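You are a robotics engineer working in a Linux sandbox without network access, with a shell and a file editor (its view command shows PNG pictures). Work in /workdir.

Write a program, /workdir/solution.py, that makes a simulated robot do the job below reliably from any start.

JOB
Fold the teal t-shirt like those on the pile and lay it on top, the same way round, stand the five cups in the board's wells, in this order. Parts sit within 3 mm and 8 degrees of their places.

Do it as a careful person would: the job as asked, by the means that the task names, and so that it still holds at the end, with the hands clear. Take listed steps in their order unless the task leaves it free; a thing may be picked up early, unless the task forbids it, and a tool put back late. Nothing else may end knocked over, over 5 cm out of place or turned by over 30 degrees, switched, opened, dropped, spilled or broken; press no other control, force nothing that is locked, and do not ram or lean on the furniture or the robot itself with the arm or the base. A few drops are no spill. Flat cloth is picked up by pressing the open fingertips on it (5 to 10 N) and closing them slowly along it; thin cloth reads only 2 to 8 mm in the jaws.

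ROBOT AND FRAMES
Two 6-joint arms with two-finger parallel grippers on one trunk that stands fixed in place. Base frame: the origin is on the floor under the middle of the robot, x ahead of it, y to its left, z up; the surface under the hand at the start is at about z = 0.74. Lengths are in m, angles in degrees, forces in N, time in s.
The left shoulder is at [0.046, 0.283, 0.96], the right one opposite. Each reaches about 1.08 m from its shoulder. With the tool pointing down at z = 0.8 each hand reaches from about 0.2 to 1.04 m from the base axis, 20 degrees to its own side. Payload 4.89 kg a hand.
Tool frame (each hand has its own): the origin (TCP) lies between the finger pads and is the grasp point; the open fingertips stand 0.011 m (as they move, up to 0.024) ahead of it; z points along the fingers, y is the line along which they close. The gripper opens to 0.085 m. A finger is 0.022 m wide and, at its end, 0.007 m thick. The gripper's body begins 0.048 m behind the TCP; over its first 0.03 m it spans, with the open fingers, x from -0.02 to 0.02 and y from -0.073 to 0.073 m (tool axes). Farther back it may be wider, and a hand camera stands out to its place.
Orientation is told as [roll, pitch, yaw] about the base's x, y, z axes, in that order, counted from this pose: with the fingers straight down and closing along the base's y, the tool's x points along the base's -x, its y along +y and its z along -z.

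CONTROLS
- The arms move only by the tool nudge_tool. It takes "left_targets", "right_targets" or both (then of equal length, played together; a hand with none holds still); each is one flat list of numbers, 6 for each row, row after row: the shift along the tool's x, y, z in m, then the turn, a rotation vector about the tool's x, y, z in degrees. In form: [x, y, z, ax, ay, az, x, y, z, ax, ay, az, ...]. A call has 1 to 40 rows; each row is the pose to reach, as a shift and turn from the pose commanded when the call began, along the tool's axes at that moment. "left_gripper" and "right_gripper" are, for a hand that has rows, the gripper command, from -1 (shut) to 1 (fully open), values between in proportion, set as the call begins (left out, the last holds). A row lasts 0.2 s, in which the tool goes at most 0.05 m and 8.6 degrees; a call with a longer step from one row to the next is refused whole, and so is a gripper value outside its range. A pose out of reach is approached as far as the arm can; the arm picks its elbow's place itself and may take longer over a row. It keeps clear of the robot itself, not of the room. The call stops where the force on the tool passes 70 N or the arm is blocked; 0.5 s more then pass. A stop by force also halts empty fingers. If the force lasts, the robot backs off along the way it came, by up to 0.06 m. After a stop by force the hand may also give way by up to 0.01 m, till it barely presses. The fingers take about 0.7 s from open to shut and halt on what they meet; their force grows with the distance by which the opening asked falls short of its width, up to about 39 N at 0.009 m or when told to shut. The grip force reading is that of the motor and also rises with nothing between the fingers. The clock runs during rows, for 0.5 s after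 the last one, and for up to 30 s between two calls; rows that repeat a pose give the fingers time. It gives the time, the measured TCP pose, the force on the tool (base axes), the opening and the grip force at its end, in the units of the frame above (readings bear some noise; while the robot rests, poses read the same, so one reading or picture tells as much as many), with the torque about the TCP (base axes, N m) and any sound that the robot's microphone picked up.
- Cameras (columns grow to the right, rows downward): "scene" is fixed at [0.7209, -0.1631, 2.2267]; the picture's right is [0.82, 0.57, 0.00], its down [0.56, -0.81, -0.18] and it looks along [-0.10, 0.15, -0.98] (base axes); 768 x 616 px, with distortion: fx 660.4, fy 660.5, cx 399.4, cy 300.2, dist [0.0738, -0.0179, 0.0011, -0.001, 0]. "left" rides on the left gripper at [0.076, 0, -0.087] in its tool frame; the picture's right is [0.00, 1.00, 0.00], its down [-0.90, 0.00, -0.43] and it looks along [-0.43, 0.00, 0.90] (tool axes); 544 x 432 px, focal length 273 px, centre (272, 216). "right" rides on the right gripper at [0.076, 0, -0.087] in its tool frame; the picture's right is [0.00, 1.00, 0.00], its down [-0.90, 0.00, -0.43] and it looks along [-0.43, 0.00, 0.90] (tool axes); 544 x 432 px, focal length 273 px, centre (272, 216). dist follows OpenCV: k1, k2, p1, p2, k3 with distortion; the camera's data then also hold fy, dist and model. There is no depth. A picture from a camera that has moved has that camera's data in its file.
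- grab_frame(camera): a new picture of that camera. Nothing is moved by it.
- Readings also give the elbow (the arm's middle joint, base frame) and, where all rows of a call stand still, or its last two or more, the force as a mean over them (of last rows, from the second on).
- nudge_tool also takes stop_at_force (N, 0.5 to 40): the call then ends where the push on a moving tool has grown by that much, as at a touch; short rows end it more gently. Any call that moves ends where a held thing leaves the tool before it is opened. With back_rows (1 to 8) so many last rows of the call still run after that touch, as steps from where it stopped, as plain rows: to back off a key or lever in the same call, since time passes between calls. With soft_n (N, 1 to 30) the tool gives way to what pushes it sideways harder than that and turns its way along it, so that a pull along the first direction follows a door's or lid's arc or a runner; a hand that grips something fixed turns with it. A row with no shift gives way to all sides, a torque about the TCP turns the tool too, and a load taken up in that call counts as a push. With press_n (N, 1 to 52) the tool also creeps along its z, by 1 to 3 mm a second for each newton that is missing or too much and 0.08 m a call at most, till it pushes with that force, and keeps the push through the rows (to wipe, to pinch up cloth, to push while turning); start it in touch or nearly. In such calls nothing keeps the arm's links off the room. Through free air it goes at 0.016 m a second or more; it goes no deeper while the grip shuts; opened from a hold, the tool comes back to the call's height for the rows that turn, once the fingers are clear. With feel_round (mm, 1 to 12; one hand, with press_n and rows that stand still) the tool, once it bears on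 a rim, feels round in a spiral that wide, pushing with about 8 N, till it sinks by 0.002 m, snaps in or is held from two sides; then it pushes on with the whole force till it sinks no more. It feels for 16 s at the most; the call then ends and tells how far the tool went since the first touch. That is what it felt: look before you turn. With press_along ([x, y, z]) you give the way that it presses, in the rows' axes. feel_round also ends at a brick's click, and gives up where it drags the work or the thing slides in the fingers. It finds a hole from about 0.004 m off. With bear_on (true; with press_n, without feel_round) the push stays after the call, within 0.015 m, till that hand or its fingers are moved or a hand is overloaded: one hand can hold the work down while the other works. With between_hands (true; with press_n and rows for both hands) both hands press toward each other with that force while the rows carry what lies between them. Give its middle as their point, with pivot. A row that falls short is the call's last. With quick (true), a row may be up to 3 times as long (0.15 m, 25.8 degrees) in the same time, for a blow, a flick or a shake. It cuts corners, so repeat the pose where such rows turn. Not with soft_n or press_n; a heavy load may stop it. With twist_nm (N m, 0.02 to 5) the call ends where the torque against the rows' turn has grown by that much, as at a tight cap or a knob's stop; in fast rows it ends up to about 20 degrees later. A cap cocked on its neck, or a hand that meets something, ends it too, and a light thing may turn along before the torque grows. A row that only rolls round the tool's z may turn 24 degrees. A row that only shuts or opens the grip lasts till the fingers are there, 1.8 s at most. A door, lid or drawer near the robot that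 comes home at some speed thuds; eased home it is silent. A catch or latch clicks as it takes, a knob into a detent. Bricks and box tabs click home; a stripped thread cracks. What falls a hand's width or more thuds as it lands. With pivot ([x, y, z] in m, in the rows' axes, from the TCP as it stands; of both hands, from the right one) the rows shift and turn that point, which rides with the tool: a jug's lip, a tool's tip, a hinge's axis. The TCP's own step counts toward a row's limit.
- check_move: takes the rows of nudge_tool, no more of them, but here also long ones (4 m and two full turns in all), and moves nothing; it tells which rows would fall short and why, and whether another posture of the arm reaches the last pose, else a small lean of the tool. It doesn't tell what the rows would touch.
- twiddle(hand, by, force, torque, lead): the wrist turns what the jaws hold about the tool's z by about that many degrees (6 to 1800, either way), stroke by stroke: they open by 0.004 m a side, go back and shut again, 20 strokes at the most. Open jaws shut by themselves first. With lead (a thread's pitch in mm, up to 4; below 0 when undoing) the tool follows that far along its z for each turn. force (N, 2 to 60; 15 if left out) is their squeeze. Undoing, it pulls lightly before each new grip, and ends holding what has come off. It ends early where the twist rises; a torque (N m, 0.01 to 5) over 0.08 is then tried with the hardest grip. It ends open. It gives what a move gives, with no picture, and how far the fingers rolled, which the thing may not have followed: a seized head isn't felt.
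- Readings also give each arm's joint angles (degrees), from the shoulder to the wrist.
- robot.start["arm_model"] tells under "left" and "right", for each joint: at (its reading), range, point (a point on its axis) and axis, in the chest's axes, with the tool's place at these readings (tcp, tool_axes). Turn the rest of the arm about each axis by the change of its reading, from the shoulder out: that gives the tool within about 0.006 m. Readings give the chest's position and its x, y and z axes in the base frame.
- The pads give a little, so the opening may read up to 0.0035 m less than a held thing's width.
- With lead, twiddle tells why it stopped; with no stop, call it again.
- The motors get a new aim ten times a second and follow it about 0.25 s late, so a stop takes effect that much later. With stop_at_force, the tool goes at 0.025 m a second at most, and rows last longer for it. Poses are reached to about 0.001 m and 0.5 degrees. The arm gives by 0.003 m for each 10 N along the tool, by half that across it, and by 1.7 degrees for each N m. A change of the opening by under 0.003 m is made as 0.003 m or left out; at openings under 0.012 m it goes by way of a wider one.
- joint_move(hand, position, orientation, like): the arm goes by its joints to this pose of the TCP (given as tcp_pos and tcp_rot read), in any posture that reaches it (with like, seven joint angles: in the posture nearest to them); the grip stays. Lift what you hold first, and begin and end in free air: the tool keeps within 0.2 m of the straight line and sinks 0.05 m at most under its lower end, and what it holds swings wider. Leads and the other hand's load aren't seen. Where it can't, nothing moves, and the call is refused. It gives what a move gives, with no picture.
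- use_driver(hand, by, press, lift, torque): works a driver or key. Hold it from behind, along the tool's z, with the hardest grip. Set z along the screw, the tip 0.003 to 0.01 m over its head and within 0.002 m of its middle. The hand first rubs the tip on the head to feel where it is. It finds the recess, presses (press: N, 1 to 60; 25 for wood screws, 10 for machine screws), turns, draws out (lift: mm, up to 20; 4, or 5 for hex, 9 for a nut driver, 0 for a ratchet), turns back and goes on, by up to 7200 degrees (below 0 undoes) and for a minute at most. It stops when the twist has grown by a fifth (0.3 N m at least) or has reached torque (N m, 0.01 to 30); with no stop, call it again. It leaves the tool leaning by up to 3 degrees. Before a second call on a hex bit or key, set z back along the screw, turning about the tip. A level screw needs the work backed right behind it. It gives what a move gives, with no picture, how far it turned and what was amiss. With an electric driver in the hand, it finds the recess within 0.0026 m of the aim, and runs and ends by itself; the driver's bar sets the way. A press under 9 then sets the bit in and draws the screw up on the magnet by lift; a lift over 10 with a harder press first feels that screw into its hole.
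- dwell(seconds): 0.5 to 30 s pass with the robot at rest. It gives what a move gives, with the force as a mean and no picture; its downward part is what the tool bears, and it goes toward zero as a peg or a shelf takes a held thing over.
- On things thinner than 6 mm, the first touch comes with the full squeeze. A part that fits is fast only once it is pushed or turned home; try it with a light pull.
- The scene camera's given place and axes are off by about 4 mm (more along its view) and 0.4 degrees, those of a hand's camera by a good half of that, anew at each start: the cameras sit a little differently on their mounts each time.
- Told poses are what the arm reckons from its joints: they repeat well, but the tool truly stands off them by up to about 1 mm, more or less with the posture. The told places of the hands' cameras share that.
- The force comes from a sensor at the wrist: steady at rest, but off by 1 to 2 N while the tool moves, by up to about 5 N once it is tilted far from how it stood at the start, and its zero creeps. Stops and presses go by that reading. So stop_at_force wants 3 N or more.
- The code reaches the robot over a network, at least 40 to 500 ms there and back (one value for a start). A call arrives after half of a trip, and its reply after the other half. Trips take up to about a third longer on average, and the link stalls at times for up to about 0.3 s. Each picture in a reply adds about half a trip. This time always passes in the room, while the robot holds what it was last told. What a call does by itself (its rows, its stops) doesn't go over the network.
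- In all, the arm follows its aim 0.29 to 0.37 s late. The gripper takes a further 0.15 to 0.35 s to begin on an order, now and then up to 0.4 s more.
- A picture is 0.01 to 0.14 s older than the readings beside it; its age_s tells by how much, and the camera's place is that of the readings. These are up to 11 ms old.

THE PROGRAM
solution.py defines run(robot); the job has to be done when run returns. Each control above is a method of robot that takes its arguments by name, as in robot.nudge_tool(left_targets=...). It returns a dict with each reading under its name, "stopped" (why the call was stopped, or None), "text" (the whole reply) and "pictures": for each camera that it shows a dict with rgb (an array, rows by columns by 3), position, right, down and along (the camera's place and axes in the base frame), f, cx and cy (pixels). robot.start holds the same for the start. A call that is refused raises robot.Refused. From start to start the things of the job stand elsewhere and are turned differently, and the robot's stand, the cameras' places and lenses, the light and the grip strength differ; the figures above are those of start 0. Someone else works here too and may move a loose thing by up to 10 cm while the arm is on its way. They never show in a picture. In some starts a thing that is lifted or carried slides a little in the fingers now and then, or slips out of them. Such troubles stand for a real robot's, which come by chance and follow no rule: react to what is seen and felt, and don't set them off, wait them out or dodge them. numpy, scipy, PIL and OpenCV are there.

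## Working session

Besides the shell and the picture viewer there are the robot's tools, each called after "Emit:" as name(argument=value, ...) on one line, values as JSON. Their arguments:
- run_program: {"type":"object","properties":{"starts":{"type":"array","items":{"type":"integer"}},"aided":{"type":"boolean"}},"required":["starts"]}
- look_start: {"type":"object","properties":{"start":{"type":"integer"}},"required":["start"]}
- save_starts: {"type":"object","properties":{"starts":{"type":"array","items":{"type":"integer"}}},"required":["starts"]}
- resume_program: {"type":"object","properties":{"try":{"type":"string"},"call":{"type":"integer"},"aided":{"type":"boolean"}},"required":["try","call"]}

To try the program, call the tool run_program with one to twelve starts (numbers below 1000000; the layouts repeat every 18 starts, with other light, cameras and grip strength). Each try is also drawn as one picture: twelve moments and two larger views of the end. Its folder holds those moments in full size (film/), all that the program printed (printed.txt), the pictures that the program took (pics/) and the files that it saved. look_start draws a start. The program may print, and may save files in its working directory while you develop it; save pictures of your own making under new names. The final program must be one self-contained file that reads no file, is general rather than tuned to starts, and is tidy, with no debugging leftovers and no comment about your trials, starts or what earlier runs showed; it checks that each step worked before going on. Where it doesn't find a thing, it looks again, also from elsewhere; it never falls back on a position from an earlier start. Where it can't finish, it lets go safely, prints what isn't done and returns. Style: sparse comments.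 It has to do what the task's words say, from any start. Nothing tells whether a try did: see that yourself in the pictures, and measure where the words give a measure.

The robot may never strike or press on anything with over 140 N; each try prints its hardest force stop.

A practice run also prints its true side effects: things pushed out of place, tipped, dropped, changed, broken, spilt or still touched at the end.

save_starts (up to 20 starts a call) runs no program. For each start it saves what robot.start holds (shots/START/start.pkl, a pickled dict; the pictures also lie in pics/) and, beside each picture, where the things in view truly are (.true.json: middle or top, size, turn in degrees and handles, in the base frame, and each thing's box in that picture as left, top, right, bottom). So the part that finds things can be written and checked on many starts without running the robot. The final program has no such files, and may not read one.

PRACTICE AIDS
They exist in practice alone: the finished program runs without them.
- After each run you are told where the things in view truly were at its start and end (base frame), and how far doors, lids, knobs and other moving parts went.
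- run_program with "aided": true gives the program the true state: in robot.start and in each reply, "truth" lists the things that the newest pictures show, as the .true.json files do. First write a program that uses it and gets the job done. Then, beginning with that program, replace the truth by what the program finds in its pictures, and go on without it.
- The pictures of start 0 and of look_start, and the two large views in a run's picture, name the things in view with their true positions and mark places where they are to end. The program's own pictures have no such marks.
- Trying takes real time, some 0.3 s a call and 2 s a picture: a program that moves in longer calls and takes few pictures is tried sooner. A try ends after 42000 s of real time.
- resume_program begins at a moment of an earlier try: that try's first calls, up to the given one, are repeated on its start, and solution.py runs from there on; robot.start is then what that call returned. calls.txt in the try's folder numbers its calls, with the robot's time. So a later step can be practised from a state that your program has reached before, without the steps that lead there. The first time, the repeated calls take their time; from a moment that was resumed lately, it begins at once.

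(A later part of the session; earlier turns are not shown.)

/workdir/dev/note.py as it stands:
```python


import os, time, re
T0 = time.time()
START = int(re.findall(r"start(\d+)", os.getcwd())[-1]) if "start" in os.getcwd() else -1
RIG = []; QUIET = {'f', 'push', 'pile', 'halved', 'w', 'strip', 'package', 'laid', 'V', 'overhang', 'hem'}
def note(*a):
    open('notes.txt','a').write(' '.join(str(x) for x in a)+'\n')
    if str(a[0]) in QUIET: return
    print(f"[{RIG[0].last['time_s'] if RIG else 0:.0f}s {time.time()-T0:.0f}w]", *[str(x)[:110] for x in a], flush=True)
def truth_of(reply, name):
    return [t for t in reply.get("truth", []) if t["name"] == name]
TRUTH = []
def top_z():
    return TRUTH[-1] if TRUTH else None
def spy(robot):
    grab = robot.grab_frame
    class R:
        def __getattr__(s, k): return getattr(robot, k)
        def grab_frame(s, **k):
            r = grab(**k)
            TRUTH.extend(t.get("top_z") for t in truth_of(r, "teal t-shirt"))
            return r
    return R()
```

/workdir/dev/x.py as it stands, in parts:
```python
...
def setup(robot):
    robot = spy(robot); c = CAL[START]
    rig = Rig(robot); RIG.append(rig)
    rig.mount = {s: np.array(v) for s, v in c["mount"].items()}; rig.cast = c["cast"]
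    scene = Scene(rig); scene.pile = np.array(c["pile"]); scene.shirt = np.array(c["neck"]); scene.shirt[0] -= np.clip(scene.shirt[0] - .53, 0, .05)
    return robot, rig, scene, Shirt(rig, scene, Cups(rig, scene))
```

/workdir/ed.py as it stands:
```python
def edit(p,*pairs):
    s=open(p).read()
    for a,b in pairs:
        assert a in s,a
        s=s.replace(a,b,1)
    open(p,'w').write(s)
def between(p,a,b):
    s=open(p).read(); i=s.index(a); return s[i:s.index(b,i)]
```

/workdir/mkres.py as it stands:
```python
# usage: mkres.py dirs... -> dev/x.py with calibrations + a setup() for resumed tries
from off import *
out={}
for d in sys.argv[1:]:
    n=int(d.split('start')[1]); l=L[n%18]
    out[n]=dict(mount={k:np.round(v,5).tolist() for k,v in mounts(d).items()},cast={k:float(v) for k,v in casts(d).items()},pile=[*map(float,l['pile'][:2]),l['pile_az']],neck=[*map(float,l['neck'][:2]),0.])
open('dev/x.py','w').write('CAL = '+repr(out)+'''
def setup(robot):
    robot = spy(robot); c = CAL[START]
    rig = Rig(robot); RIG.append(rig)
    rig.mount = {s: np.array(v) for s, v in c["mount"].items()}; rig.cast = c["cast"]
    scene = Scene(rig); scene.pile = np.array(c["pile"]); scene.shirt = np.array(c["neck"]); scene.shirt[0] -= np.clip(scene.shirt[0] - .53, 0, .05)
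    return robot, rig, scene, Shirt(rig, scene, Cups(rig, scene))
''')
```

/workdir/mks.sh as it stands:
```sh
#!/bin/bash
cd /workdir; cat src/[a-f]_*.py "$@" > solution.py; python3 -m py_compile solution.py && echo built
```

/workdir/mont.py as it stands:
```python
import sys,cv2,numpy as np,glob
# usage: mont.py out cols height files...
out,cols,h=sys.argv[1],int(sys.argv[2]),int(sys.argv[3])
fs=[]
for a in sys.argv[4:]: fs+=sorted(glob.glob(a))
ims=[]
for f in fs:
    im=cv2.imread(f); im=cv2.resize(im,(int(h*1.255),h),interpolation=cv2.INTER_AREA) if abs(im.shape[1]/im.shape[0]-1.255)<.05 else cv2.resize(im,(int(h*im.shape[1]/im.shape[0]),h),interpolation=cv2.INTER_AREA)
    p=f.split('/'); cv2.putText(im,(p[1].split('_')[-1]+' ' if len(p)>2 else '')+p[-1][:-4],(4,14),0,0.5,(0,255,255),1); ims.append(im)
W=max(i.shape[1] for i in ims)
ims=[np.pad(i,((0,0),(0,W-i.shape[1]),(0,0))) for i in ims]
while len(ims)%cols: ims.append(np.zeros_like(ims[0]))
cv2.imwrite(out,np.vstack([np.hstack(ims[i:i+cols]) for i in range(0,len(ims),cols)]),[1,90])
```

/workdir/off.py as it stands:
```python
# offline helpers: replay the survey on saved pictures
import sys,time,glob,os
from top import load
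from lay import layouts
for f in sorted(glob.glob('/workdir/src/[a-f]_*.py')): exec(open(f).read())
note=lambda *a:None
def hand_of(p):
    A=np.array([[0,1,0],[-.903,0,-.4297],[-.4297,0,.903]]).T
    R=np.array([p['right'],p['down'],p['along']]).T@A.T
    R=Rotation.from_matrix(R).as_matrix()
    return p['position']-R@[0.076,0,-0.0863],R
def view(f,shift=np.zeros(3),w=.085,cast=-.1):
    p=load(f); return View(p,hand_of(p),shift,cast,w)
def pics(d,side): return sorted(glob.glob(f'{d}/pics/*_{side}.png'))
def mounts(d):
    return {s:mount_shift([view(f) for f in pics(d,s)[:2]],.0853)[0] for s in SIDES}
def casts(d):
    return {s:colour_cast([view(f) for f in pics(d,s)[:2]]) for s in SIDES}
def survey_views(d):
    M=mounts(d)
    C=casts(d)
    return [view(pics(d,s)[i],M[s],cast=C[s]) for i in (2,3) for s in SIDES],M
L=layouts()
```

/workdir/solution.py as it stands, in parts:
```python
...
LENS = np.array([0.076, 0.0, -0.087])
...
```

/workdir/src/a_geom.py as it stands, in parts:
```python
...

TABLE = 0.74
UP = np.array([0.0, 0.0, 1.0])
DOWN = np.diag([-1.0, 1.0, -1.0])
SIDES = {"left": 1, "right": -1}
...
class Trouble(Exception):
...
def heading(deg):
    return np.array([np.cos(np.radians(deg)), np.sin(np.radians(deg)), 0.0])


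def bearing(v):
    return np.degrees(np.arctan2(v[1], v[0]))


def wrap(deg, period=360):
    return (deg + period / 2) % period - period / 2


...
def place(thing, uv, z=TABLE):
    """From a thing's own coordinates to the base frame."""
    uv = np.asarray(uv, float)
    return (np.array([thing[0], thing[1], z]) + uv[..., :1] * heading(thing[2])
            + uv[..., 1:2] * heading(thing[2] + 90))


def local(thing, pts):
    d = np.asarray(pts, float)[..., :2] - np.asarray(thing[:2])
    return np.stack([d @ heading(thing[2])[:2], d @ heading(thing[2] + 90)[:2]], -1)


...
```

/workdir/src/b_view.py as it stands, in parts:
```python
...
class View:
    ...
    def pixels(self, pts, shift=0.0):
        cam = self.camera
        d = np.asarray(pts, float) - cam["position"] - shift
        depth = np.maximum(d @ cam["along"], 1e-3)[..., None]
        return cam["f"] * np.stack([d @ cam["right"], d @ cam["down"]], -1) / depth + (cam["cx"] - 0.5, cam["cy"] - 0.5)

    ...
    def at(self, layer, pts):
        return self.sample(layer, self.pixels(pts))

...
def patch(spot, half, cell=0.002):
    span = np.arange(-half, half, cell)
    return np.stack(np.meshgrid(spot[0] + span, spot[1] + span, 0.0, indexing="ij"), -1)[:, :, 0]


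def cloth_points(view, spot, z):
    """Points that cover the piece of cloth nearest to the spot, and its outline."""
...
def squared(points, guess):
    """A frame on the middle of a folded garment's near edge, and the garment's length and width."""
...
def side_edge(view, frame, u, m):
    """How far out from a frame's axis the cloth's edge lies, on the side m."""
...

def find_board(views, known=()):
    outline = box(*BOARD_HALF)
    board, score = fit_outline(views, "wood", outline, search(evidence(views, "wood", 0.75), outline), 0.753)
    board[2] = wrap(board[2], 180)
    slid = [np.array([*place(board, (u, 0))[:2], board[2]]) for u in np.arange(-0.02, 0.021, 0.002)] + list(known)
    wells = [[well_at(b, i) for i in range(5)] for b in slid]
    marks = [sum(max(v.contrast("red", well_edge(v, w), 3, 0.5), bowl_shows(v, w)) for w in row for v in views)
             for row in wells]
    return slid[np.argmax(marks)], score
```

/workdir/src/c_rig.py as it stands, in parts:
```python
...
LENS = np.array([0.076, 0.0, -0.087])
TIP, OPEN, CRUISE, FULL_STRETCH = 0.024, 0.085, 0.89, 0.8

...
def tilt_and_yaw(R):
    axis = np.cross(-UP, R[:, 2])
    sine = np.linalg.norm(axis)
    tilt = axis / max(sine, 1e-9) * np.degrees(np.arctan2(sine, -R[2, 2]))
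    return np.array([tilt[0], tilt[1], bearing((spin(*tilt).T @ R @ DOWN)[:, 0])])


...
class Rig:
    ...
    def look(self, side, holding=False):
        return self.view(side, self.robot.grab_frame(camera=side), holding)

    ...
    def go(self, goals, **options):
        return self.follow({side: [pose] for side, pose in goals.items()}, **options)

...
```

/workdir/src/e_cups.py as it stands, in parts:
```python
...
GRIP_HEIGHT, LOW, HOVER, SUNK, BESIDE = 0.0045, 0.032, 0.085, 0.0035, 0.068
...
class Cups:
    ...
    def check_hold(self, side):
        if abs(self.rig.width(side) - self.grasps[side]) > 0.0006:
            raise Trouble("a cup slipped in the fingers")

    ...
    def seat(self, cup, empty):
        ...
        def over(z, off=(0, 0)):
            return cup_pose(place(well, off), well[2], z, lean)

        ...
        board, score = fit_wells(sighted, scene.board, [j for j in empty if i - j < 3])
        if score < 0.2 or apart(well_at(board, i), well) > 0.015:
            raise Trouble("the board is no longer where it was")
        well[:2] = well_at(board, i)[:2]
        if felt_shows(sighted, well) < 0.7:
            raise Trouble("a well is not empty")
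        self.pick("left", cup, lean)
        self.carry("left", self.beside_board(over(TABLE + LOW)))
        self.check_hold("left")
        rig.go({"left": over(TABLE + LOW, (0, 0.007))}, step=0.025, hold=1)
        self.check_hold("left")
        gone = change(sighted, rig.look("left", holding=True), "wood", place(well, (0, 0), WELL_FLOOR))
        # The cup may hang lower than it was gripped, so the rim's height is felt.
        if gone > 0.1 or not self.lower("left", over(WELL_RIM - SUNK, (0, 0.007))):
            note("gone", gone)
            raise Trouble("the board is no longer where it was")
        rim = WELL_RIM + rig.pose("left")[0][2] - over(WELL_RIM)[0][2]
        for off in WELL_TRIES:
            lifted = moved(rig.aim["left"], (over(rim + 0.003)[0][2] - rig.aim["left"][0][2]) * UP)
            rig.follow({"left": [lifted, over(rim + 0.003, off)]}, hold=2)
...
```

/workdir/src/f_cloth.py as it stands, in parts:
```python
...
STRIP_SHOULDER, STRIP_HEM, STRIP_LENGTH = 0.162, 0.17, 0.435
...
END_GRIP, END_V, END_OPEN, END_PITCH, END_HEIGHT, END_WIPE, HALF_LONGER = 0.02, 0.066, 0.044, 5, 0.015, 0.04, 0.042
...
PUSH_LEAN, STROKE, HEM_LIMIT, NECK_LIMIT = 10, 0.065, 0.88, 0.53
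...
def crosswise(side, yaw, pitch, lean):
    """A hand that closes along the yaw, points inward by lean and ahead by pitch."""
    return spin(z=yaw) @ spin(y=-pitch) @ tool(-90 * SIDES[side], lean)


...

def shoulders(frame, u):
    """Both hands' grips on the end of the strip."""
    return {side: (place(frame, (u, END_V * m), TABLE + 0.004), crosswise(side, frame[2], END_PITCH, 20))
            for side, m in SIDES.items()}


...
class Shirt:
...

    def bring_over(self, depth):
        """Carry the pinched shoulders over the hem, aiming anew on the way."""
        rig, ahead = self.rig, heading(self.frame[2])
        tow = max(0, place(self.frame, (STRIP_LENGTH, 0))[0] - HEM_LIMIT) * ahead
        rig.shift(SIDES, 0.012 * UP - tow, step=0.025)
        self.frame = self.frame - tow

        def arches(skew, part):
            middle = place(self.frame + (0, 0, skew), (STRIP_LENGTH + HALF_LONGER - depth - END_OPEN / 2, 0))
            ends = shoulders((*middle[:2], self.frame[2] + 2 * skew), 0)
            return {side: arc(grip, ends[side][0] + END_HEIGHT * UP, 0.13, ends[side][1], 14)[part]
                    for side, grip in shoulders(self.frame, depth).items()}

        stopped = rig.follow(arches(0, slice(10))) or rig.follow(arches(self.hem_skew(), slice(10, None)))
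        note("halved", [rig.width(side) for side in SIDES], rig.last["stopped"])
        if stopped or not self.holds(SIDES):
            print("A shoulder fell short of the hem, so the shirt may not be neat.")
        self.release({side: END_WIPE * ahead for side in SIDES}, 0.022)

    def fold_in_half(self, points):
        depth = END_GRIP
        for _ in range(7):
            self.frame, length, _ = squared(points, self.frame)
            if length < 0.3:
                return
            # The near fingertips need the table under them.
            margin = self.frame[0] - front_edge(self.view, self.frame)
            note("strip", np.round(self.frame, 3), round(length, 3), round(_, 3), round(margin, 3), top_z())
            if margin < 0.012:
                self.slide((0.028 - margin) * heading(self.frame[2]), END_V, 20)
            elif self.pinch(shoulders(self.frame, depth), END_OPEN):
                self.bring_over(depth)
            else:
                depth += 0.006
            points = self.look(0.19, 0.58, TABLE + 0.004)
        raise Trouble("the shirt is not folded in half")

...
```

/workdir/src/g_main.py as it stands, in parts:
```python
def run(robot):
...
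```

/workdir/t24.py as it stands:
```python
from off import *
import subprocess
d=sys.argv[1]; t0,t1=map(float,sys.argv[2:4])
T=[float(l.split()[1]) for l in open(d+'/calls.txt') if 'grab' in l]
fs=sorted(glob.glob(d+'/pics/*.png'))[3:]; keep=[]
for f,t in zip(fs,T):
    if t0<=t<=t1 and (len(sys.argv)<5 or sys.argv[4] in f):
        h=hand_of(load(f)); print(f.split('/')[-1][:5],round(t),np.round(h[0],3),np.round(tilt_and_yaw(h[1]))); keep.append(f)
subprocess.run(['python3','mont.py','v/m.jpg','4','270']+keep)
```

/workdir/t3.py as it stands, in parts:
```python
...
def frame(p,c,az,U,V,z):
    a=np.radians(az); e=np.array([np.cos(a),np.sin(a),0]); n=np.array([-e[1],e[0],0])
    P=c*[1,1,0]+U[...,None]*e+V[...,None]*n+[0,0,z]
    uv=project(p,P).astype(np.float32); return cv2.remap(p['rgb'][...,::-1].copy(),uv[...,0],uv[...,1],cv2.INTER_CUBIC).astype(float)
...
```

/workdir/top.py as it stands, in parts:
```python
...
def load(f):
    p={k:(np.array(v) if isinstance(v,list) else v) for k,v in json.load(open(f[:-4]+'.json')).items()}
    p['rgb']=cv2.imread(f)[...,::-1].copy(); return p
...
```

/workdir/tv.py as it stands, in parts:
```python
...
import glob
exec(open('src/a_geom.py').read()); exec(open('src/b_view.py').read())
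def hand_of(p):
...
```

```bash
cd /workdir && for r in 052 053 054 058 060 061; do echo $r $(ls -d runs/${r}_*/pics 2>/dev/null | wc -l) $(ls runs/${r}_*/pics/*.png 2>/dev/null | wc -l); done
cat > t40.py <<'E'
from off import *
def bowl_held(view):
    tcp,R=view.hand; tip=tcp+TIP*R[:,2]
    g=view.at("gold", patch(tip,0.005)+(tip[2]+0.048)*UP)
    return np.nan_to_num(g,nan=1).mean(), np.isnan(g).mean()
keep=[]
for d in sys.argv[1:]:
    M=mounts(d); C=casts(d); out=[]
    for f in pics(d,'left'):
        import json
        p=load(f); h=hand_of(p)
        if .79<h[0][2]<.808 and h[0][1]>.15 and int(f.split('/')[-1][:3])>120:
            v=view(f,M['left'],w=.029,cast=C['left']); a,b=bowl_held(v)
            out.append(f"{f.split('/')[-1][:3]}:{a:.2f}"+(f"/{b:.1f}" if b else '')+(f"@{np.hypot(*tilt_and_yaw(h[1])[:2]):.0f}" if np.hypot(*tilt_and_yaw(h[1])[:2])>3 else ''))
            if a<.95: keep.append(f)
    print(d.split('/')[-1],*out)
import subprocess; subprocess.run(['python3','mont.py','v/m.jpg','4','300']+keep[:12])
E
python3 t40.py runs/061_* runs/054_*
```

```text
052 10 309
053 4 265
054 12 782
058 1 10
060 8 330
061 12 844
061_start390 212:0.97 251:0.93 288:0.98 326:0.96 363:0.98
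061_start392 243:0.98/0.0 281:1.00/0.0 369:0.99/0.0 406:0.98/0.0 442:0.97/0.0
061_start393 217:0.90 257:0.80 295:0.85 333:0.86 370:0.81
061_start395 179:0.99 218:1.00 256:1.00 294:1.00 332:1.00
061_start396 160:0.95 199:0.95 238:0.97 276:0.97 313:0.99
061_start397 177:0.97 216:0.99 260:1.00 297:0.99 335:1.00
061_start398 261:0.99/0.0 297:1.00/0.0 335:0.99/0.0 371:0.96/0.0 408:0.97/0.0
061_start401 144:0.67 169:0.73 208:0.55 247:0.72 297:0.73
061_start402 305:0.99 342:1.00 379:0.98 447:0.79 475:1.00 524:0.99
061_start403 217:0.98 306:0.99 343:1.00 380:0.99 417:0.99
061_start404 228:0.99 285:0.99 323:0.99 360:0.98 397:0.99
061_start405 262:0.94 300:0.96 337:0.99 374:0.99 411:0.98
054_start370 252:1.00/0.1 290:1.00/0.2 327:1.00/0.1 364:1.00/0.2 401:1.00/0.1
054_start371 194:1.00@12 218:1.00 257:1.00 299:0.99 335:0.96
054_start372 251:0.99 289:0.98 327:0.99 442:0.98 479:0.99
054_start373 154:0.98/0.0 193:0.99/0.0 232:0.99/0.0 298:0.97/0.0 338:0.98/0.0
054_start374 243:0.96 280:0.97 322:0.98 363:0.99 428:0.95
054_start376 157:0.97/0.0 197:0.98/0.0 235:0.97/0.0 274:0.94/0.0 311:0.98/0.0
054_start377 171:0.96 210:0.96 248:0.99 314:1.00 401:1.00
054_start380 244:0.95 282:0.97 320:0.96 357:0.95 394:0.93
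054_start381 168:0.93 209:0.96 248:0.98 286:0.95 323:0.99
054_start382 140:0.97 165:0.93 190:0.94 280:0.91 320:0.93
054_start385 212:1.00 250:1.00 288:0.99 326:0.99 363:1.00
054_start387
```

View /workdir/v/m.jpg

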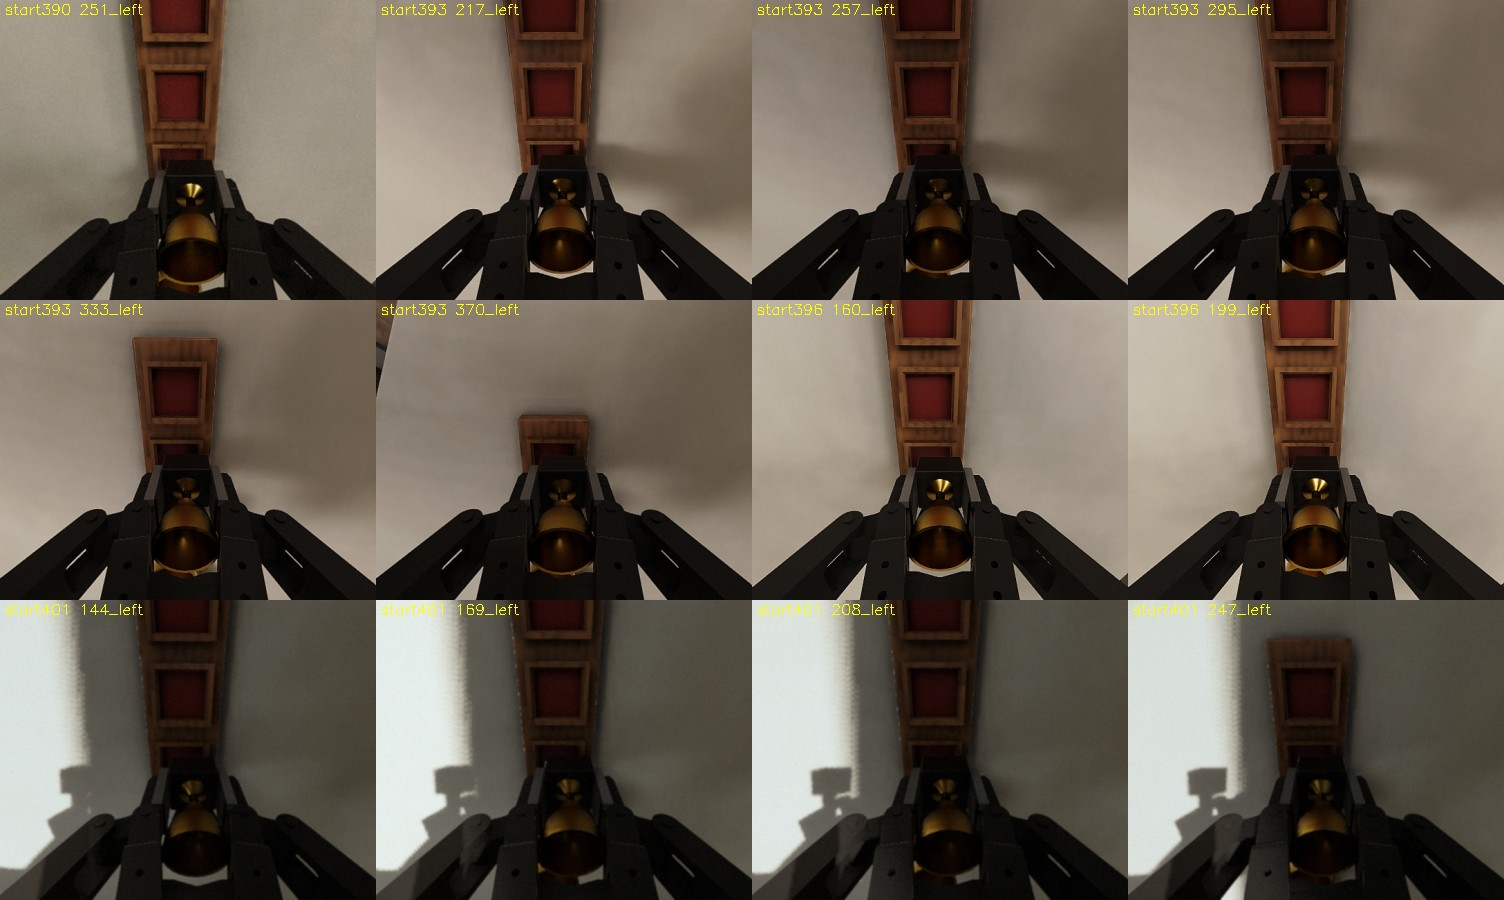

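```bash
cd /workdir && python3 - <<'E'
from ed import edit
edit('src/b_view.py',('''def find_board(views''','''def bowl_held(view):
    """Whether a bowl fills the gap behind the finger pads, as it does when its cup is held by the plinth."""
    tip = view.hand[0] + TIP * view.hand[1][:, 2]
    mouth = patch(tip, 0.004) + (tip[2] + 0.055) * UP
    bare = (view.at("gold", mouth) < 0.4) & (view.at("dark", mouth) < np.nanmedian(view.layers["dark"]) + 0.7)
    return bare.mean() < 0.6


def find_board(views'''))
edit('src/c_rig.py',('TIP, OPEN, CRUISE, FULL_STRETCH = 0.024, 0.085, 0.89, 0.8','OPEN, CRUISE, FULL_STRETCH = 0.085, 0.89, 0.8'))
edit('src/a_geom.py',('TABLE = 0.74\n','TABLE, TIP = 0.74, 0.024\n'))
edit('src/e_cups.py',('''        self.check_hold("left")
        rig.go({"left": over(TABLE + LOW, (0, 0.007))}''','''        self.check_hold("left")
        if not bowl_held(rig.look("left")):
            raise Trouble("a cup hangs too low to clear the board")
        rig.go({"left": over(TABLE + LOW, (0, 0.007))}'''))
E
cat > t40.py <<'E'
from off import *
for d in sys.argv[1:]:
    M=mounts(d); C=casts(d); out=[]
    for f in pics(d,'left'):
        p=load(f); h=hand_of(p)
        if .79<h[0][2]<.808 and h[0][1]>.15 and int(f.split('/')[-1][:3])>120:
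            v=view(f,M['left'],w=.029,cast=C['left'])
            tip = v.hand[0] + TIP * v.hand[1][:, 2]; mouth = patch(tip, 0.004) + (tip[2] + 0.055) * UP
            g=v.at('gold',mouth); k=v.at('dark',mouth)-np.nanmedian(v.layers['dark']); y=(v.pixels(mouth)[...,1]-216)/273
            out.append(f"{int(bowl_held(v))} g{np.nanmean(g):.2f} d{np.nanmean(k):.1f} n{np.isnan(g).mean():.1f}|")
    print(d.split('/')[-1],f"y {y.min():.2f}-{y.max():.2f}",*out)
E
python3 t40.py runs/061_* runs/054_start37[01] 2>&1 | grep -v Warn
cat > t41.py <<'E'
# print angle on the package and on the pile vs. the mid-arc hem reading
from off import *
def text_angle(v,p,fr,z):
    us=np.arange(.02,.2,.0008); vs=np.arange(-.075,.075,.0008); uv=np.stack(np.meshgrid(us,vs,indexing='ij'),-1)
    px=v.pixels(place(fr,uv,z)).astype(np.float32)
    im=cv2.remap(p['rgb'].copy(),px[...,0],px[...,1],cv2.INTER_CUBIC).astype(float)
    w=im[...,0]/(im[...,1]+1); m=w>(np.median(w)+1.05)/2; q=uv[m]; q=q[q[:,0]<np.percentile(q[:,0],3)+.05]
    return max(np.arange(-15,15,.5),key=lambda a:(np.histogram(q@heading(a)[:2],np.arange(0,.2,.0016))[0]**2).sum())
for d in sys.argv[1:]:
  try:
    M=mounts(d); C=casts(d); num=lambda f:int(f.split('/')[-1][:3])
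    P=[(f,load(f)) for f in pics(d,'left')]
    def aim(p):
        a=p['along']-0.257*p['down']; return p['position']+a*(0.75-p['position'][2])/a[2]
    ON=lambda p:abs(aim(p)[1]-L[int(d.split('start')[1])%18]['neck'][1]-.04)<.1
    big=[(f,p) for f,p in P if p['position'][2]>1.0 and num(f)>11 and .6>np.linalg.norm(aim(p)-p['position'])>.555 and ON(p)][-2:]
    f,p=big[0]; v=view(f,M['left'],cast=C['left']); c=aim(p); pts=cloth_points(v,c,TABLE+.004)[0]; pts=pts[abs(pts[:,1]-c[1])<.13]
    s,l,w=squared(pts,(c[0]-.19,c[1],0)); uv=local(s,pts)
    sh=[uv[abs(uv[:,1]-m*.066)<.006,0].min() for m in (1,-1)]; tips=[uv[(m*uv[:,1]>.02)][np.argsort(uv[(m*uv[:,1]>.02),0])[:8]].mean(0) for m in (1,-1)]
    tow=max(0,place(s,(STRIP_LENGTH,0))[0]-HEM_LIMIT); s2=s-tow*heading(s[2]); e=[]
    for side,m in SIDES.items():
        g=[g for g in pics(d,side) if num(big[0][0])<num(g)<num(big[1][0])]
        e.append(side_edge(view(g[-1],M[side],w=0,cast=C[side]),s2,STRIP_LENGTH-.07,m) if len(g)>1 else np.nan)
    f,p=[(f,p) for f,p in P if num(f)>num(big[1][0]) and .37<np.linalg.norm(aim(p)-p['position'])<.41][0]
    v=view(f,M['left'],cast=C['left']); c=aim(p); pts=cloth_points(v,c+(.05,0,0),TABLE+.012)[0]; pts=pts[abs(pts[:,1]-c[1])<.115]
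    fr,l,w=squared(pts,(c[0]-.05,c[1],0)); a1=text_angle(v,p,fr,.752)
    g=[g for g in pics(d,'right') if num(g)>num(f) and load(g)['position'][2]>1.02][0]; p=load(g); v=view(g,M['right'],cast=C['right']); c=aim(p)
    pts=cloth_points(v,c,.79)[0]; yaw=tilt_and_yaw(hand_of(p)[1])[2]; f2,l,w=squared(pts,(*(c-.11*heading(yaw))[:2],yaw)); a2=text_angle(v,p,f2,.79)
    print(d.split('/')[-1],f"L{int(d.split('start')[1])%18:2d} strip {s[2]:5.1f} tow {1000*tow:3.0f} collar v{500*(tips[0][1]+tips[1][1]):3.0f} du{1000*(tips[0][0]-tips[1][0]):3.0f} sh{1000*(sh[0]-sh[1]):3.0f} skew {bearing((.365,(e[0]-e[1])/2)):4.1f} pack {fr[2]-s[2]:4.1f} text {a1:4.1f} pile {a2:4.1f} ({wrap(f2[2]-yaw):4.1f})")
  except Exception as x: print(d,'fail',x)
E
python3 t41.py runs/054_* runs/060_* runs/061_*
```

```text
061_start390 y 0.52-0.58 1 g1.00 d1.9 n0.0| 1 g1.00 d1.9 n0.0| 1 g1.00 d2.0 n0.0| 1 g1.00 d2.0 n0.0| 1 g1.00 d2.0 n0.0|
061_start392 y 0.49-0.56 1 g1.00 d1.7 n0.0| 1 g1.00 d1.7 n0.0| 1 g1.00 d1.6 n0.0| 1 g1.00 d1.7 n0.0| 1 g1.00 d1.8 n0.0|
061_start393 y 0.48-0.54 1 g1.00 d1.5 n0.0| 1 g1.00 d1.4 n0.0| 1 g1.00 d1.3 n0.0| 1 g1.00 d1.3 n0.0| 1 g1.00 d1.4 n0.0|
061_start395 y 0.51-0.57 1 g1.00 d1.8 n0.0| 1 g1.00 d1.9 n0.0| 1 g1.00 d1.9 n0.0| 1 g1.00 d2.0 n0.0| 1 g1.00 d1.7 n0.0|
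061_start396 y 0.47-0.53 1 g1.00 d1.9 n0.0| 1 g1.00 d1.9 n0.0| 1 g1.00 d2.0 n0.0| 1 g1.00 d2.0 n0.0| 1 g1.00 d2.0 n0.0|
061_start397 y 0.50-0.57 1 g1.00 d1.5 n0.0| 1 g1.00 d1.5 n0.0| 1 g1.00 d1.5 n0.0| 1 g1.00 d1.5 n0.0| 1 g1.00 d1.8 n0.0|
061_start398 y 0.50-0.57 1 g1.00 d1.9 n0.1| 1 g1.00 d1.9 n0.1| 1 g1.00 d2.0 n0.0| 1 g1.00 d2.1 n0.0| 1 g1.00 d2.1 n0.1|
061_start401 y 0.51-0.57 1 g0.84 d1.8 n0.0| 1 g0.93 d1.8 n0.0| 1 g0.88 d1.8 n0.0| 1 g0.96 d1.9 n0.0| 1 g0.93 d1.9 n0.0|
061_start402 y 0.47-0.53 1 g1.00 d1.8 n0.0| 1 g1.00 d1.7 n0.0| 1 g1.00 d1.8 n0.0| 1 g0.84 d2.0 n0.0| 1 g1.00 d1.9 n0.0| 1 g1.00 d1.9 n0.0|
061_start403 y 0.44-0.50 1 g1.00 d1.7 n0.0| 1 g1.00 d1.7 n0.0| 1 g1.00 d1.8 n0.0| 1 g1.00 d1.8 n0.0| 1 g1.00 d1.8 n0.0|
061_start404 y 0.53-0.60 1 g1.00 d1.7 n0.0| 1 g1.00 d1.7 n0.0| 1 g1.00 d1.7 n0.0| 1 g1.00 d1.7 n0.0| 1 g1.00 d1.7 n0.0|
061_start405 y 0.50-0.56 1 g1.00 d1.9 n0.0| 1 g1.00 d1.8 n0.0| 1 g1.00 d1.9 n0.0| 1 g1.00 d1.9 n0.0| 1 g1.00 d2.0 n0.0|
054_start370 y 0.51-0.56 1 g1.00 d1.8 n0.1| 1 g1.00 d1.9 n0.1| 1 g1.00 d1.9 n0.1| 1 g1.00 d2.0 n0.1| 1 g1.00 d1.9 n0.1|
054_start371 y 0.50-0.55 1 g1.00 d1.6 n0.5| 1 g1.00 d1.8 n0.0| 1 g1.00 d1.9 n0.0| 1 g1.00 d2.0 n0.0| 1 g1.00 d2.1 n0.0|
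054_start370 L10 strip  -0.5 tow 134 collar v -5 du -1 sh  7 skew  nan pack -2.1 text -2.0 pile -2.0 ( 2.2)
054_start371 L11 strip   6.0 tow  85 collar v 16 du  5 sh -9 skew  nan pack -0.7 text  2.5 pile  5.5 (-0.1)
054_start372 L12 strip   0.4 tow 126 collar v  2 du  0 sh -7 skew  nan pack  0.2 text  3.0 pile  2.0 ( 0.2)
054_start373 L13 strip   1.7 tow  82 collar v -7 du -1 sh 10 skew  nan pack  1.1 text  1.0 pile -2.0 ( 1.7)
054_start374 L14 strip  -1.0 tow 129 collar v -6 du -2 sh  8 skew  nan pack -0.7 text  1.0 pile  0.0 ( 0.6)
054_start376 L16 strip   2.6 tow  85 collar v -7 du  1 sh 12 skew  nan pack  6.2 text  2.0 pile  0.0 ( 3.4)
054_start377 L17 strip   0.6 tow  29 collar v -6 du  1 sh  9 skew  nan pack  0.5 text  0.0 pile  6.5 (-6.2)
054_start380 L 2 strip  -0.2 tow 128 collar v -3 du  3 sh 11 skew  nan pack  5.5 text -0.5 pile  1.5 (-0.2)
054_start381 L 3 strip  -4.8 tow  84 collar v-13 du -4 sh  8 skew  nan pack  1.7 text -3.0 pile -5.5 ( 1.3)
054_start382 L 4 strip   2.0 tow  33 collar v  2 du  1 sh -2 skew  nan pack -0.2 text  0.0 pile -1.5 ( 3.0)
054_start385 L 7 strip   1.1 tow 134 collar v -4 du  0 sh  6 skew  nan pack  0.8 text 14.5 pile 14.5 (-1.2)
runs/054_start387 fail list index out of range
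060_start1082 L 2 strip   2.3 tow 151 collar v-10 du  4 sh 15 skew -0.9 pack -0.2 text  3.5 pile  4.0 (-1.8)
060_start1086 L 6 strip  -1.1 tow 106 collar v-19 du -2 sh 12 skew -0.5 pack  2.3 text -2.5 pile -1.5 ( 0.8)
060_start1087 L 7 strip  -0.4 tow 150 collar v -5 du -0 sh  9 skew  0.1 pack  3.2 text -1.5 pile  1.5 ( 0.0)
060_start1089 L 9 strip   8.7 tow 142 collar v -6 du  8 sh 23 skew -5.2 pack -7.3 text 11.0 pile 11.0 (-1.1)
060_start1091 L11 strip   1.1 tow  95 collar v -5 du  0 sh  6 skew -0.2 pack  0.7 text  1.0 pile  0.0 (-0.4)
060_start1094 L14 strip   1.0 tow 148 collar v-11 du -2 sh 10 skew -4.6 pack -4.6 text  1.5 pile  1.5 (-1.2)
060_start1096 L16 strip  -1.6 tow  78 collar v -2 du  1 sh  5 skew  1.5 pack  2.2 text -2.5 pile -3.5 ( 0.5)
060_start1097 L17 strip  -1.5 tow  22 collar v  2 du -1 sh -5 skew  1.4 pack  1.2 text -2.5 pile  0.0 (-1.0)
061_start390 L12 strip   4.8 tow 148 collar v 19 du  7 sh -9 skew -1.3 pack -0.6 text -1.0 pile  1.5 (-1.3)
061_start392 L14 strip  -0.0 tow 152 collar v -8 du -6 sh  6 skew  1.6 pack  1.5 text  3.5 pile  4.5 (-1.9)
061_start393 L15 strip   0.9 tow  96 collar v -1 du -0 sh -2 skew -3.8 pack -5.9 text  1.5 pile  2.5 (-0.2)
061_start395 L17 strip  -1.7 tow  27 collar v -6 du -1 sh  8 skew -0.2 pack  1.9 text  0.0 pile  1.0 (-0.6)
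061_start396 L 0 strip   1.9 tow  80 collar v -0 du  4 sh  2 skew -2.2 pack -4.4 text  4.0 pile  1.5 ( 0.8)
061_start397 L 1 strip  -0.9 tow  32 collar v -6 du  0 sh  8 skew  0.0 pack  0.2 text -1.5 pile  1.5 (-1.3)
061_start398 L 2 strip   2.1 tow 146 collar v  1 du  2 sh  1 skew -2.1 pack -2.2 text -0.5 pile  1.0 (-1.3)
061_start401 L 5 strip   3.8 tow  31 collar v 14 du  5 sh -6 skew -0.5 pack -1.6 text  3.0 pile  6.0 (-2.9)
061_start402 L 6 strip   5.2 tow  96 collar v-10 du  5 sh 17 skew  0.2 pack -1.4 text 11.0 pile 10.5 (-0.1)
061_start403 L 7 strip   1.9 tow 146 collar v -5 du -0 sh  8 skew  3.5 pack  5.2 text -0.5 pile -2.0 ( 0.8)
061_start404 L 8 strip  -0.0 tow  98 collar v-11 du -4 sh 10 skew -6.0 pack -8.3 text  3.5 pile  2.0 ( 1.3)
061_start405 L 9 strip   4.9 tow 145 collar v -9 du  5 sh 19 skew -3.9 pack -6.6 text 11.5 pile  8.0 (-1.7)
```

```bash
cd /workdir; cat rep6.py | head -30; python3 rep6.py runs/060_start1089 runs/061_start402 runs/061_start405 runs/060_start1082 runs/060_start1086 runs/061_start398
```

```text
# usage: rep6.py dirs... -> v/m.jpg : strip's neck end with the half-fold grips drawn, and the package
from off import *
from top import topview
cells=[]; H=210
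for d in sys.argv[1:]:
    P=[(f,load(f)) for f in pics(d,'left')]
    def aim(p):
        a=p['along']-0.257*p['down']; return p['position']+a*(0.75-p['position'][2])/a[2]
    big=[(f,p) for f,p in P if p['position'][2]>1.0 and int(f.split('/')[-1][:3])>11 and np.linalg.norm(aim(p)-p['position'])>.555][-2:]
    sh=mount_shift([view(f) for f in pics(d,'left')[:2]],.0853)[0]
    v=view(big[0][0],sh); c=aim(big[0][1])
    try: fr,l,w=squared(cloth_points(v,c,TABLE+.004)[0],(c[0]-.19,c[1],0))
    except Exception: continue
    def rect(v,p,us,vs,z):
        px=v.pixels(place(fr,np.stack(np.meshgrid(us,vs,indexing='ij'),-1),z)).astype(np.float32)
        im=cv2.remap(p['rgb'][...,::-1].copy(),px[...,0],px[...,1],cv2.INTER_CUBIC)
        g=im.astype(float); m=(g[...,1]>g[...,2]*1.3); return np.clip(g*125/np.median(g[...,1][m]),0,255).astype(np.uint8)
    a=rect(v,big[0][1],np.arange(.17,-.04,-.001)[:H],np.arange(.11,-.11,-.001),.745)
    for m in (1,-1):
        for e in (-1,1):
            u=END_GRIP+e*END_OPEN/2; cv2.line(a,(int(110-1000*m*END_V-11),int(170-1000*u)),(int(110-1000*m*END_V+11),int(170-1000*u)),(0,0,255),1)
    b=rect(view(big[1][0],sh),big[1][1],np.linspace(.96-fr[0],.66-fr[0],H),np.linspace(.125,-.125,175),.755)
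    row=np.hstack([a,b]); cv2.putText(row,d.split('/')[-1],(10,14),0,.5,(255,0,0),1); cells.append(row)
while len(cells)%4: cells.append(cells[0]*0)
cv2.imwrite('v/m.jpg',np.vstack([np.hstack(cells[i:i+4]) for i in range(0,len(cells),4)]),[1,88])
```

View /workdir/v/m.jpg

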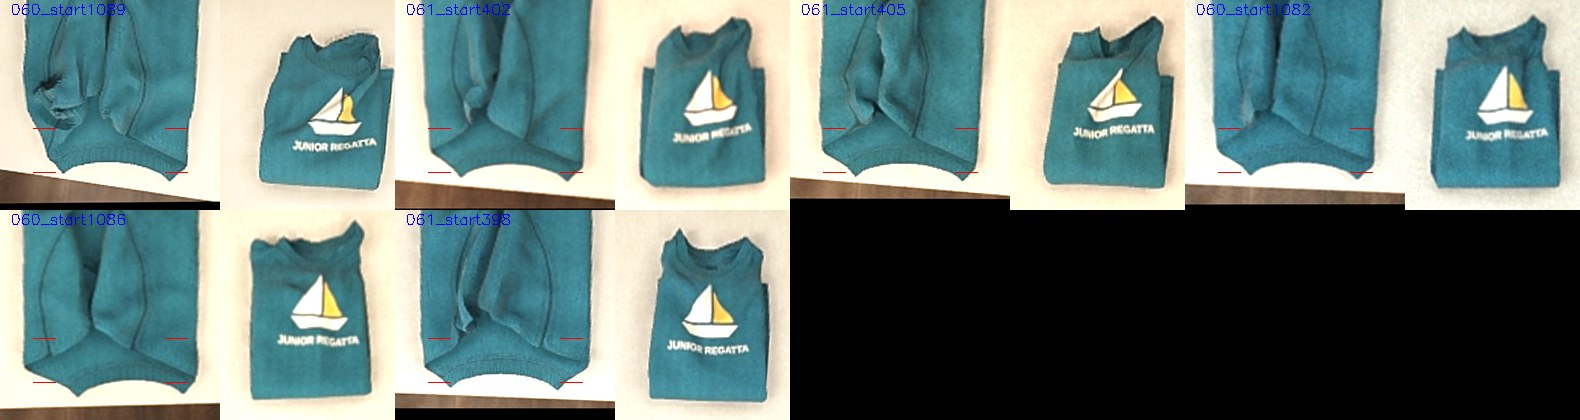

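```bash
cd /workdir && sed -i 's|    print(d.split(./.)\[-1\],f"L|    en=uv[abs(uv[:,0]-.03)<.004,1]; print(int(1000*en.max()),int(-1000*en.min()),end=" ")\n&|' t41.py && python3 t41.py runs/054_* runs/060_* runs/061_* | awk '{print $1,$2,$3,$0}' | sed -E 's/^([0-9]+ [0-9]+ [^ ]+) .*text/\1 text/' | sort -n | column -c 160
for d in runs/061_start402 runs/061_start405 runs/060_start1089; do echo $d; awk '$2>105 && $2<165 {printf "%s:%s%s ", $1,$2,substr($4,1,1)}' $d/calls.txt; echo; python3 t24.py $d 100 165 left; done
```

```text
runs/061_start402
67:106.5n 68:107.6n 69:109.1n 70:111.9n 71:114.8n 72:116.7n 73:118.4n 74:119.8n 75:122.5n 76:122.7g 77:125.5n 78:126.9n 79:127.1g 80:127.6g 81:129.0n 82:130.0n 83:131.5n 84:133.4n 85:134.8n 86:137.2n 87:137.4g 88:139.9n 89:141.2n 90:141.4g 91:141.8g 92:143.2n 93:144.2n 94:145.7n 95:151.6n 96:153.9n 97:157.4n 98:157.7g 99:158.0g 100:159.8n 101:161.7n 102:163.4n 103:164.8n 
078_l 100 [0.653 0.019 1.219] [-0. -4.  1.]
081_l 105 [ 0.603 -0.113  0.842] [-12. -37. -17.]
095_l 123 [0.656 0.021 1.22 ] [ 0. -4.  2.]
098_l 127 [0.569 0.092 0.844] [-20.  -2. -85.]
108_l 137 [0.674 0.027 1.216] [ 0. -4.  5.]
111_l 141 [0.554 0.09  0.846] [-19.  -7. -85.]
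121_l 158 [0.793 0.111 0.883] [-19.  -7. -86.]
runs/061_start405
58:105.8n 59:107.4n 60:109.8n 61:110.2g 62:113.4n 63:115.0n 64:115.3g 65:115.8g 66:117.5n 67:118.7n 68:120.3n 69:126.3n 70:129.3n 71:131.1n 72:132.9n 73:134.6n 74:137.3n 75:137.6g 76:140.7n 77:142.4n 78:142.8g 79:143.3g 80:145.0n 81:146.3n 82:147.9n 83:149.9n 84:151.5n 85:153.9n 86:154.3g 87:157.1n 88:158.4n 89:158.8g 90:159.3g 91:160.9n 92:162.1n 93:163.8n 
079_l 110 [0.681 0.04  1.215] [-0. -7.  0.]
082_l 115 [ 0.653 -0.109  0.842] [-12. -37. -17.]
096_l 138 [0.679 0.044 1.215] [ 0. -7.  2.]
100_l 143 [0.621 0.118 0.843] [-20.  -1. -85.]
109_l 154 [0.701 0.049 1.212] [ 1. -7.  5.]
112_l 159 [0.603 0.116 0.845] [-20.  -6. -86.]
runs/060_start1089
70:107.5n 71:110.4n 72:111.9n 73:113.5n 74:114.9n 75:117.8n 76:117.9g 77:120.4n 78:121.8n 79:121.9g 80:122.1g 81:123.4n 82:124.4n 83:125.7n 84:128.2n 85:129.5n 86:131.6n 87:131.7g 88:134.1n 89:135.3n 90:135.4g 91:135.5g 92:136.7n 93:137.7n 94:139.0n 95:142.0n 96:143.9n 97:147.5n 98:147.6g 99:147.8g 100:149.6n 101:151.1n 102:152.7n 103:154.0n 104:156.7n 105:156.8g 106:159.8n 107:159.9g 108:163.3n 109:164.4n 
094_l 118 [0.679 0.036 1.215] [ 0. -7.  1.]
098_l 122 [0.617 0.112 0.844] [-20.  -3. -81.]
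107_l 132 [0.701 0.048 1.212] [ 1. -7.  9.]
111_l 135 [0.598 0.11  0.846] [-19.  -8. -82.]
120_l 148 [0.792 0.14  0.881] [-19.  -8. -82.]
128_l 157 [0.624 0.039 1.224] [-0.  2.  9.]bash: column: command not found
```

```bash
cd /workdir && python3 t41.py runs/054_* runs/060_* runs/061_* | sed -E 's/^([0-9]+ [0-9]+) [0-9]+_start([0-9]+) .*text +([-0-9.]+).*/\1 (\2) \3;/' | sort -n | tr '\n' ' '; echo; cat dev/t_push.py
```

```text
runs/054_start387 fail list index out of range 68 76 (1089) 11.0; 69 72 (377) 0.0; 71 74 (385) 14.5; 71 76 (404) 3.5; 72 69 (376) 2.0; 73 76 (393) 1.5; 74 76 (402) 11.0; 75 74 (395) 0.0; 75 74 (396) 4.0; 76 75 (372) 3.0; 77 72 (403) -0.5; 77 74 (1097) -2.5; 77 74 (374) 1.0; 77 74 (380) -0.5; 77 75 (405) 11.5; 77 76 (1091) 1.0; 77 76 (1094) 1.5; 78 71 (370) -2.0; 78 71 (373) 1.0; 78 77 (1082) 3.5; 78 81 (392) 3.5; 79 78 (381) -3.0; 80 76 (371) 2.5; 80 77 (382) 0.0; 80 81 (397) -1.5; 81 74 (1096) -2.5; 81 80 (1087) -1.5; 81 82 (398) -0.5; 82 76 (390) -1.0; 84 88 (401) 3.0; 86 85 (1086) -2.5; 
def run(robot):
    robot, rig, scene, shirt = setup(robot)
    QUIET.clear()
    scene.find_pile(); home = scene.pile
    shirt.fetch_pile()
    shirt.return_pile(home)
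```

```bash
cd /workdir && sed -i 's|print(int(1000\*en.max()),int(-1000\*en.min()),end=" ")|print(int(1000*sh[0]),int(1000*sh[1]),end=" ")|' t41.py && python3 t41.py runs/054_* runs/060_* runs/061_* | sed -E 's/^([0-9]+ [0-9]+) [0-9]+_start([0-9]+) .*text +([-0-9.]+).*/\1 (\2) \3;/' | sort -n | tr '\n' ' '
```

```text
-6 2 054_start371 L11 strip   6.0 tow  85 collar v 16 du  5 sh -9 skew  nan pack -0.7 text  2.5 pile  5.5 (-0.1) -6 2 061_start390 L12 strip   4.8 tow 148 collar v 19 du  7 sh -9 skew -1.3 pack -0.6 text -1.0 pile  1.5 (-1.3) -4 0 061_start401 L 5 strip   3.8 tow  31 collar v 14 du  5 sh -6 skew -0.5 pack -1.6 text  3.0 pile  6.0 (-2.9) -3 3 054_start372 L12 strip   0.4 tow 126 collar v  2 du  0 sh -7 skew  nan pack  0.2 text  3.0 pile  2.0 ( 0.2) -1 3 060_start1097 L17 strip  -1.5 tow  22 collar v  2 du -1 sh -5 skew  1.4 pack  1.2 text -2.5 pile  0.0 (-1.0) 0 0 (398) -0.5; 0 1 (382) 0.0; 0 1 (393) 1.5; runs/054_start387 fail list index out of range 1 0 (396) 4.0; 2 -4 054_start381 L 3 strip  -4.8 tow  84 collar v-13 du -4 sh  8 skew  nan pack  1.7 text -3.0 pile -5.5 ( 1.3) 3 -1 060_start1096 L16 strip  -1.6 tow  78 collar v -2 du  1 sh  5 skew  1.5 pack  2.2 text -2.5 pile -3.5 ( 0.5) 3 -1 061_start392 L14 strip  -0.0 tow 152 collar v -8 du -6 sh  6 skew  1.6 pack  1.5 text  3.5 pile  4.5 (-1.9) 3 -3 054_start370 L10 strip  -0.5 tow 134 collar v -5 du -1 sh  7 skew  nan pack -2.1 text -2.0 pile -2.0 ( 2.2) 3 -4 054_start374 L14 strip  -1.0 tow 129 collar v -6 du -2 sh  8 skew  nan pack -0.7 text  1.0 pile  0.0 ( 0.6) 3 -4 061_start397 L 1 strip  -0.9 tow  32 collar v -6 du  0 sh  8 skew  0.0 pack  0.2 text -1.5 pile  1.5 (-1.3) 3 -7 060_start1086 L 6 strip  -1.1 tow 106 collar v-19 du -2 sh 12 skew -0.5 pack  2.3 text -2.5 pile -1.5 ( 0.8) 4 -2 054_start385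 L 7 strip   1.1 tow 134 collar v -4 du  0 sh  6 skew  nan pack  0.8 text 14.5 pile 14.5 (-1.2) 4 -2 060_start1091 L11 strip   1.1 tow  95 collar v -5 du  0 sh  6 skew -0.2 pack  0.7 text  1.0 pile  0.0 (-0.4) 4 -3 061_start395 L17 strip  -1.7 tow  27 collar v -6 du -1 sh  8 skew -0.2 pack  1.9 text  0.0 pile  1.0 (-0.6) 4 -5 054_start377 L17 strip   0.6 tow  29 collar v -6 du  1 sh  9 skew  nan pack  0.5 text  0.0 pile  6.5 (-6.2) 5 -2 061_start403 L 7 strip   1.9 tow 146 collar v -5 du -0 sh  8 skew  3.5 pack  5.2 text -0.5 pile -2.0 ( 0.8) 5 -3 060_start1087 L 7 strip  -0.4 tow 150 collar v -5 du -0 sh  9 skew  0.1 pack  3.2 text -1.5 pile  1.5 ( 0.0) 5 -3 061_start404 L 8 strip  -0.0 tow  98 collar v-11 du -4 sh 10 skew -6.0 pack -8.3 text  3.5 pile  2.0 ( 1.3) 5 -4 054_start373 L13 strip   1.7 tow  82 collar v -7 du -1 sh 10 skew  nan pack  1.1 text  1.0 pile -2.0 ( 1.7) 5 -6 054_start376 L16 strip   2.6 tow  85 collar v -7 du  1 sh 12 skew  nan pack  6.2 text  2.0 pile  0.0 ( 3.4) 6 -4 060_start1094 L14 strip   1.0 tow 148 collar v-11 du -2 sh 10 skew -4.6 pack -4.6 text  1.5 pile  1.5 (-1.2) 7 -4 054_start380 L 2 strip  -0.2 tow 128 collar v -3 du  3 sh 11 skew  nan pack  5.5 text -0.5 pile  1.5 (-0.2) 8 -6 060_start1082 L 2 strip   2.3 tow 151 collar v-10 du  4 sh 15 skew -0.9 pack -0.2 text  3.5 pile  4.0 (-1.8) 9 -7 061_start402 L 6 strip   5.2 tow  96 collar v-10 du  5 sh 17 skew  0.2 pack -1.4 text 11.0 pile 10.5 (-0.1) 11 -7 061_start405 L 9 strip   4.9 tow 145 collar v -9 du  5 sh 19 skew -3.9 pack -6.6 text 11.5 pile  8.0 (-1.7) 14 -8 060_start1089 L 9 strip   8.7 tow 142 collar v -6 du  8 sh 23 skew -5.2 pack -7.3 text 11.0 pile 11.0 (-1.1) 
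```

```bash
cd /workdir && python3 - <<'E'
from ed import edit
edit('src/f_cloth.py',('''def shoulders(frame, u):
    """Both hands' grips on the end of the strip."""
    return {side: (place(frame, (u, END_V * m), TABLE + 0.004), crosswise(side, frame[2], END_PITCH, 20))
            for side, m in SIDES.items()}
''','''def shoulder_spots(uv, depth):
    """Where to grip the end of the strip: farther in on a side whose corner is cut off."""
    cut = [max(0, uv[np.abs(uv[:, 1] - END_V * m) < 0.006, 0].min(initial=0.02) - 0.002) for m in SIDES.values()]
    return np.array([(depth + K_U * c, m * (END_V - K_V * c)) for c, m in zip(cut, SIDES.values())])


def shoulders(frame, spots):
    return {side: (place(frame, spot, TABLE + 0.004), crosswise(side, frame[2], END_PITCH, 20))
            for side, spot in zip(SIDES, spots)}
'''),('def bring_over(self, depth):','def bring_over(self, spots):'),
('HALF_LONGER - depth - END_OPEN / 2, 0))','HALF_LONGER - END_OPEN / 2, 0))'),
('self.frame[2] + 2 * skew), 0)','self.frame[2] + 2 * skew), spots * (-1, 1))'),
('shoulders(self.frame, depth).items()','shoulders(self.frame, spots).items()'),
('''            # The near fingertips need''','''            spots = shoulder_spots(local(self.frame, points), depth)
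            note("spots", np.round(spots, 3).tolist())
            # The near fingertips need'''),
('''shoulders(self.frame, depth), END_OPEN):
                self.bring_over(depth)''','''shoulders(self.frame, spots), END_OPEN):
                self.bring_over(spots)'''))
E
cat > dev/t_half2.py <<'E'
def run(robot):
    robot, rig, scene, shirt = setup(robot)
    QUIET.clear()
    p, R = rig.aim["left"]; a = R @ (-0.19, 0, 0.98); c = p + R @ LENS; c = c + a * (TABLE - c[2]) / a[2]
    shirt.frame = np.array([c[0] - 0.19, c[1], 3])
    shirt.fold_in_half(shirt.look(0.19, 0.58, TABLE + 0.004))
E
python3 mkres.py runs/061_start402 runs/061_start405 runs/060_start1089; echo "K_U, K_V = 1.0, 0.5" > dev/k.py; ./mks.sh dev/note.py dev/x.py dev/t_half2.py dev/k.py
```

```text
built
```

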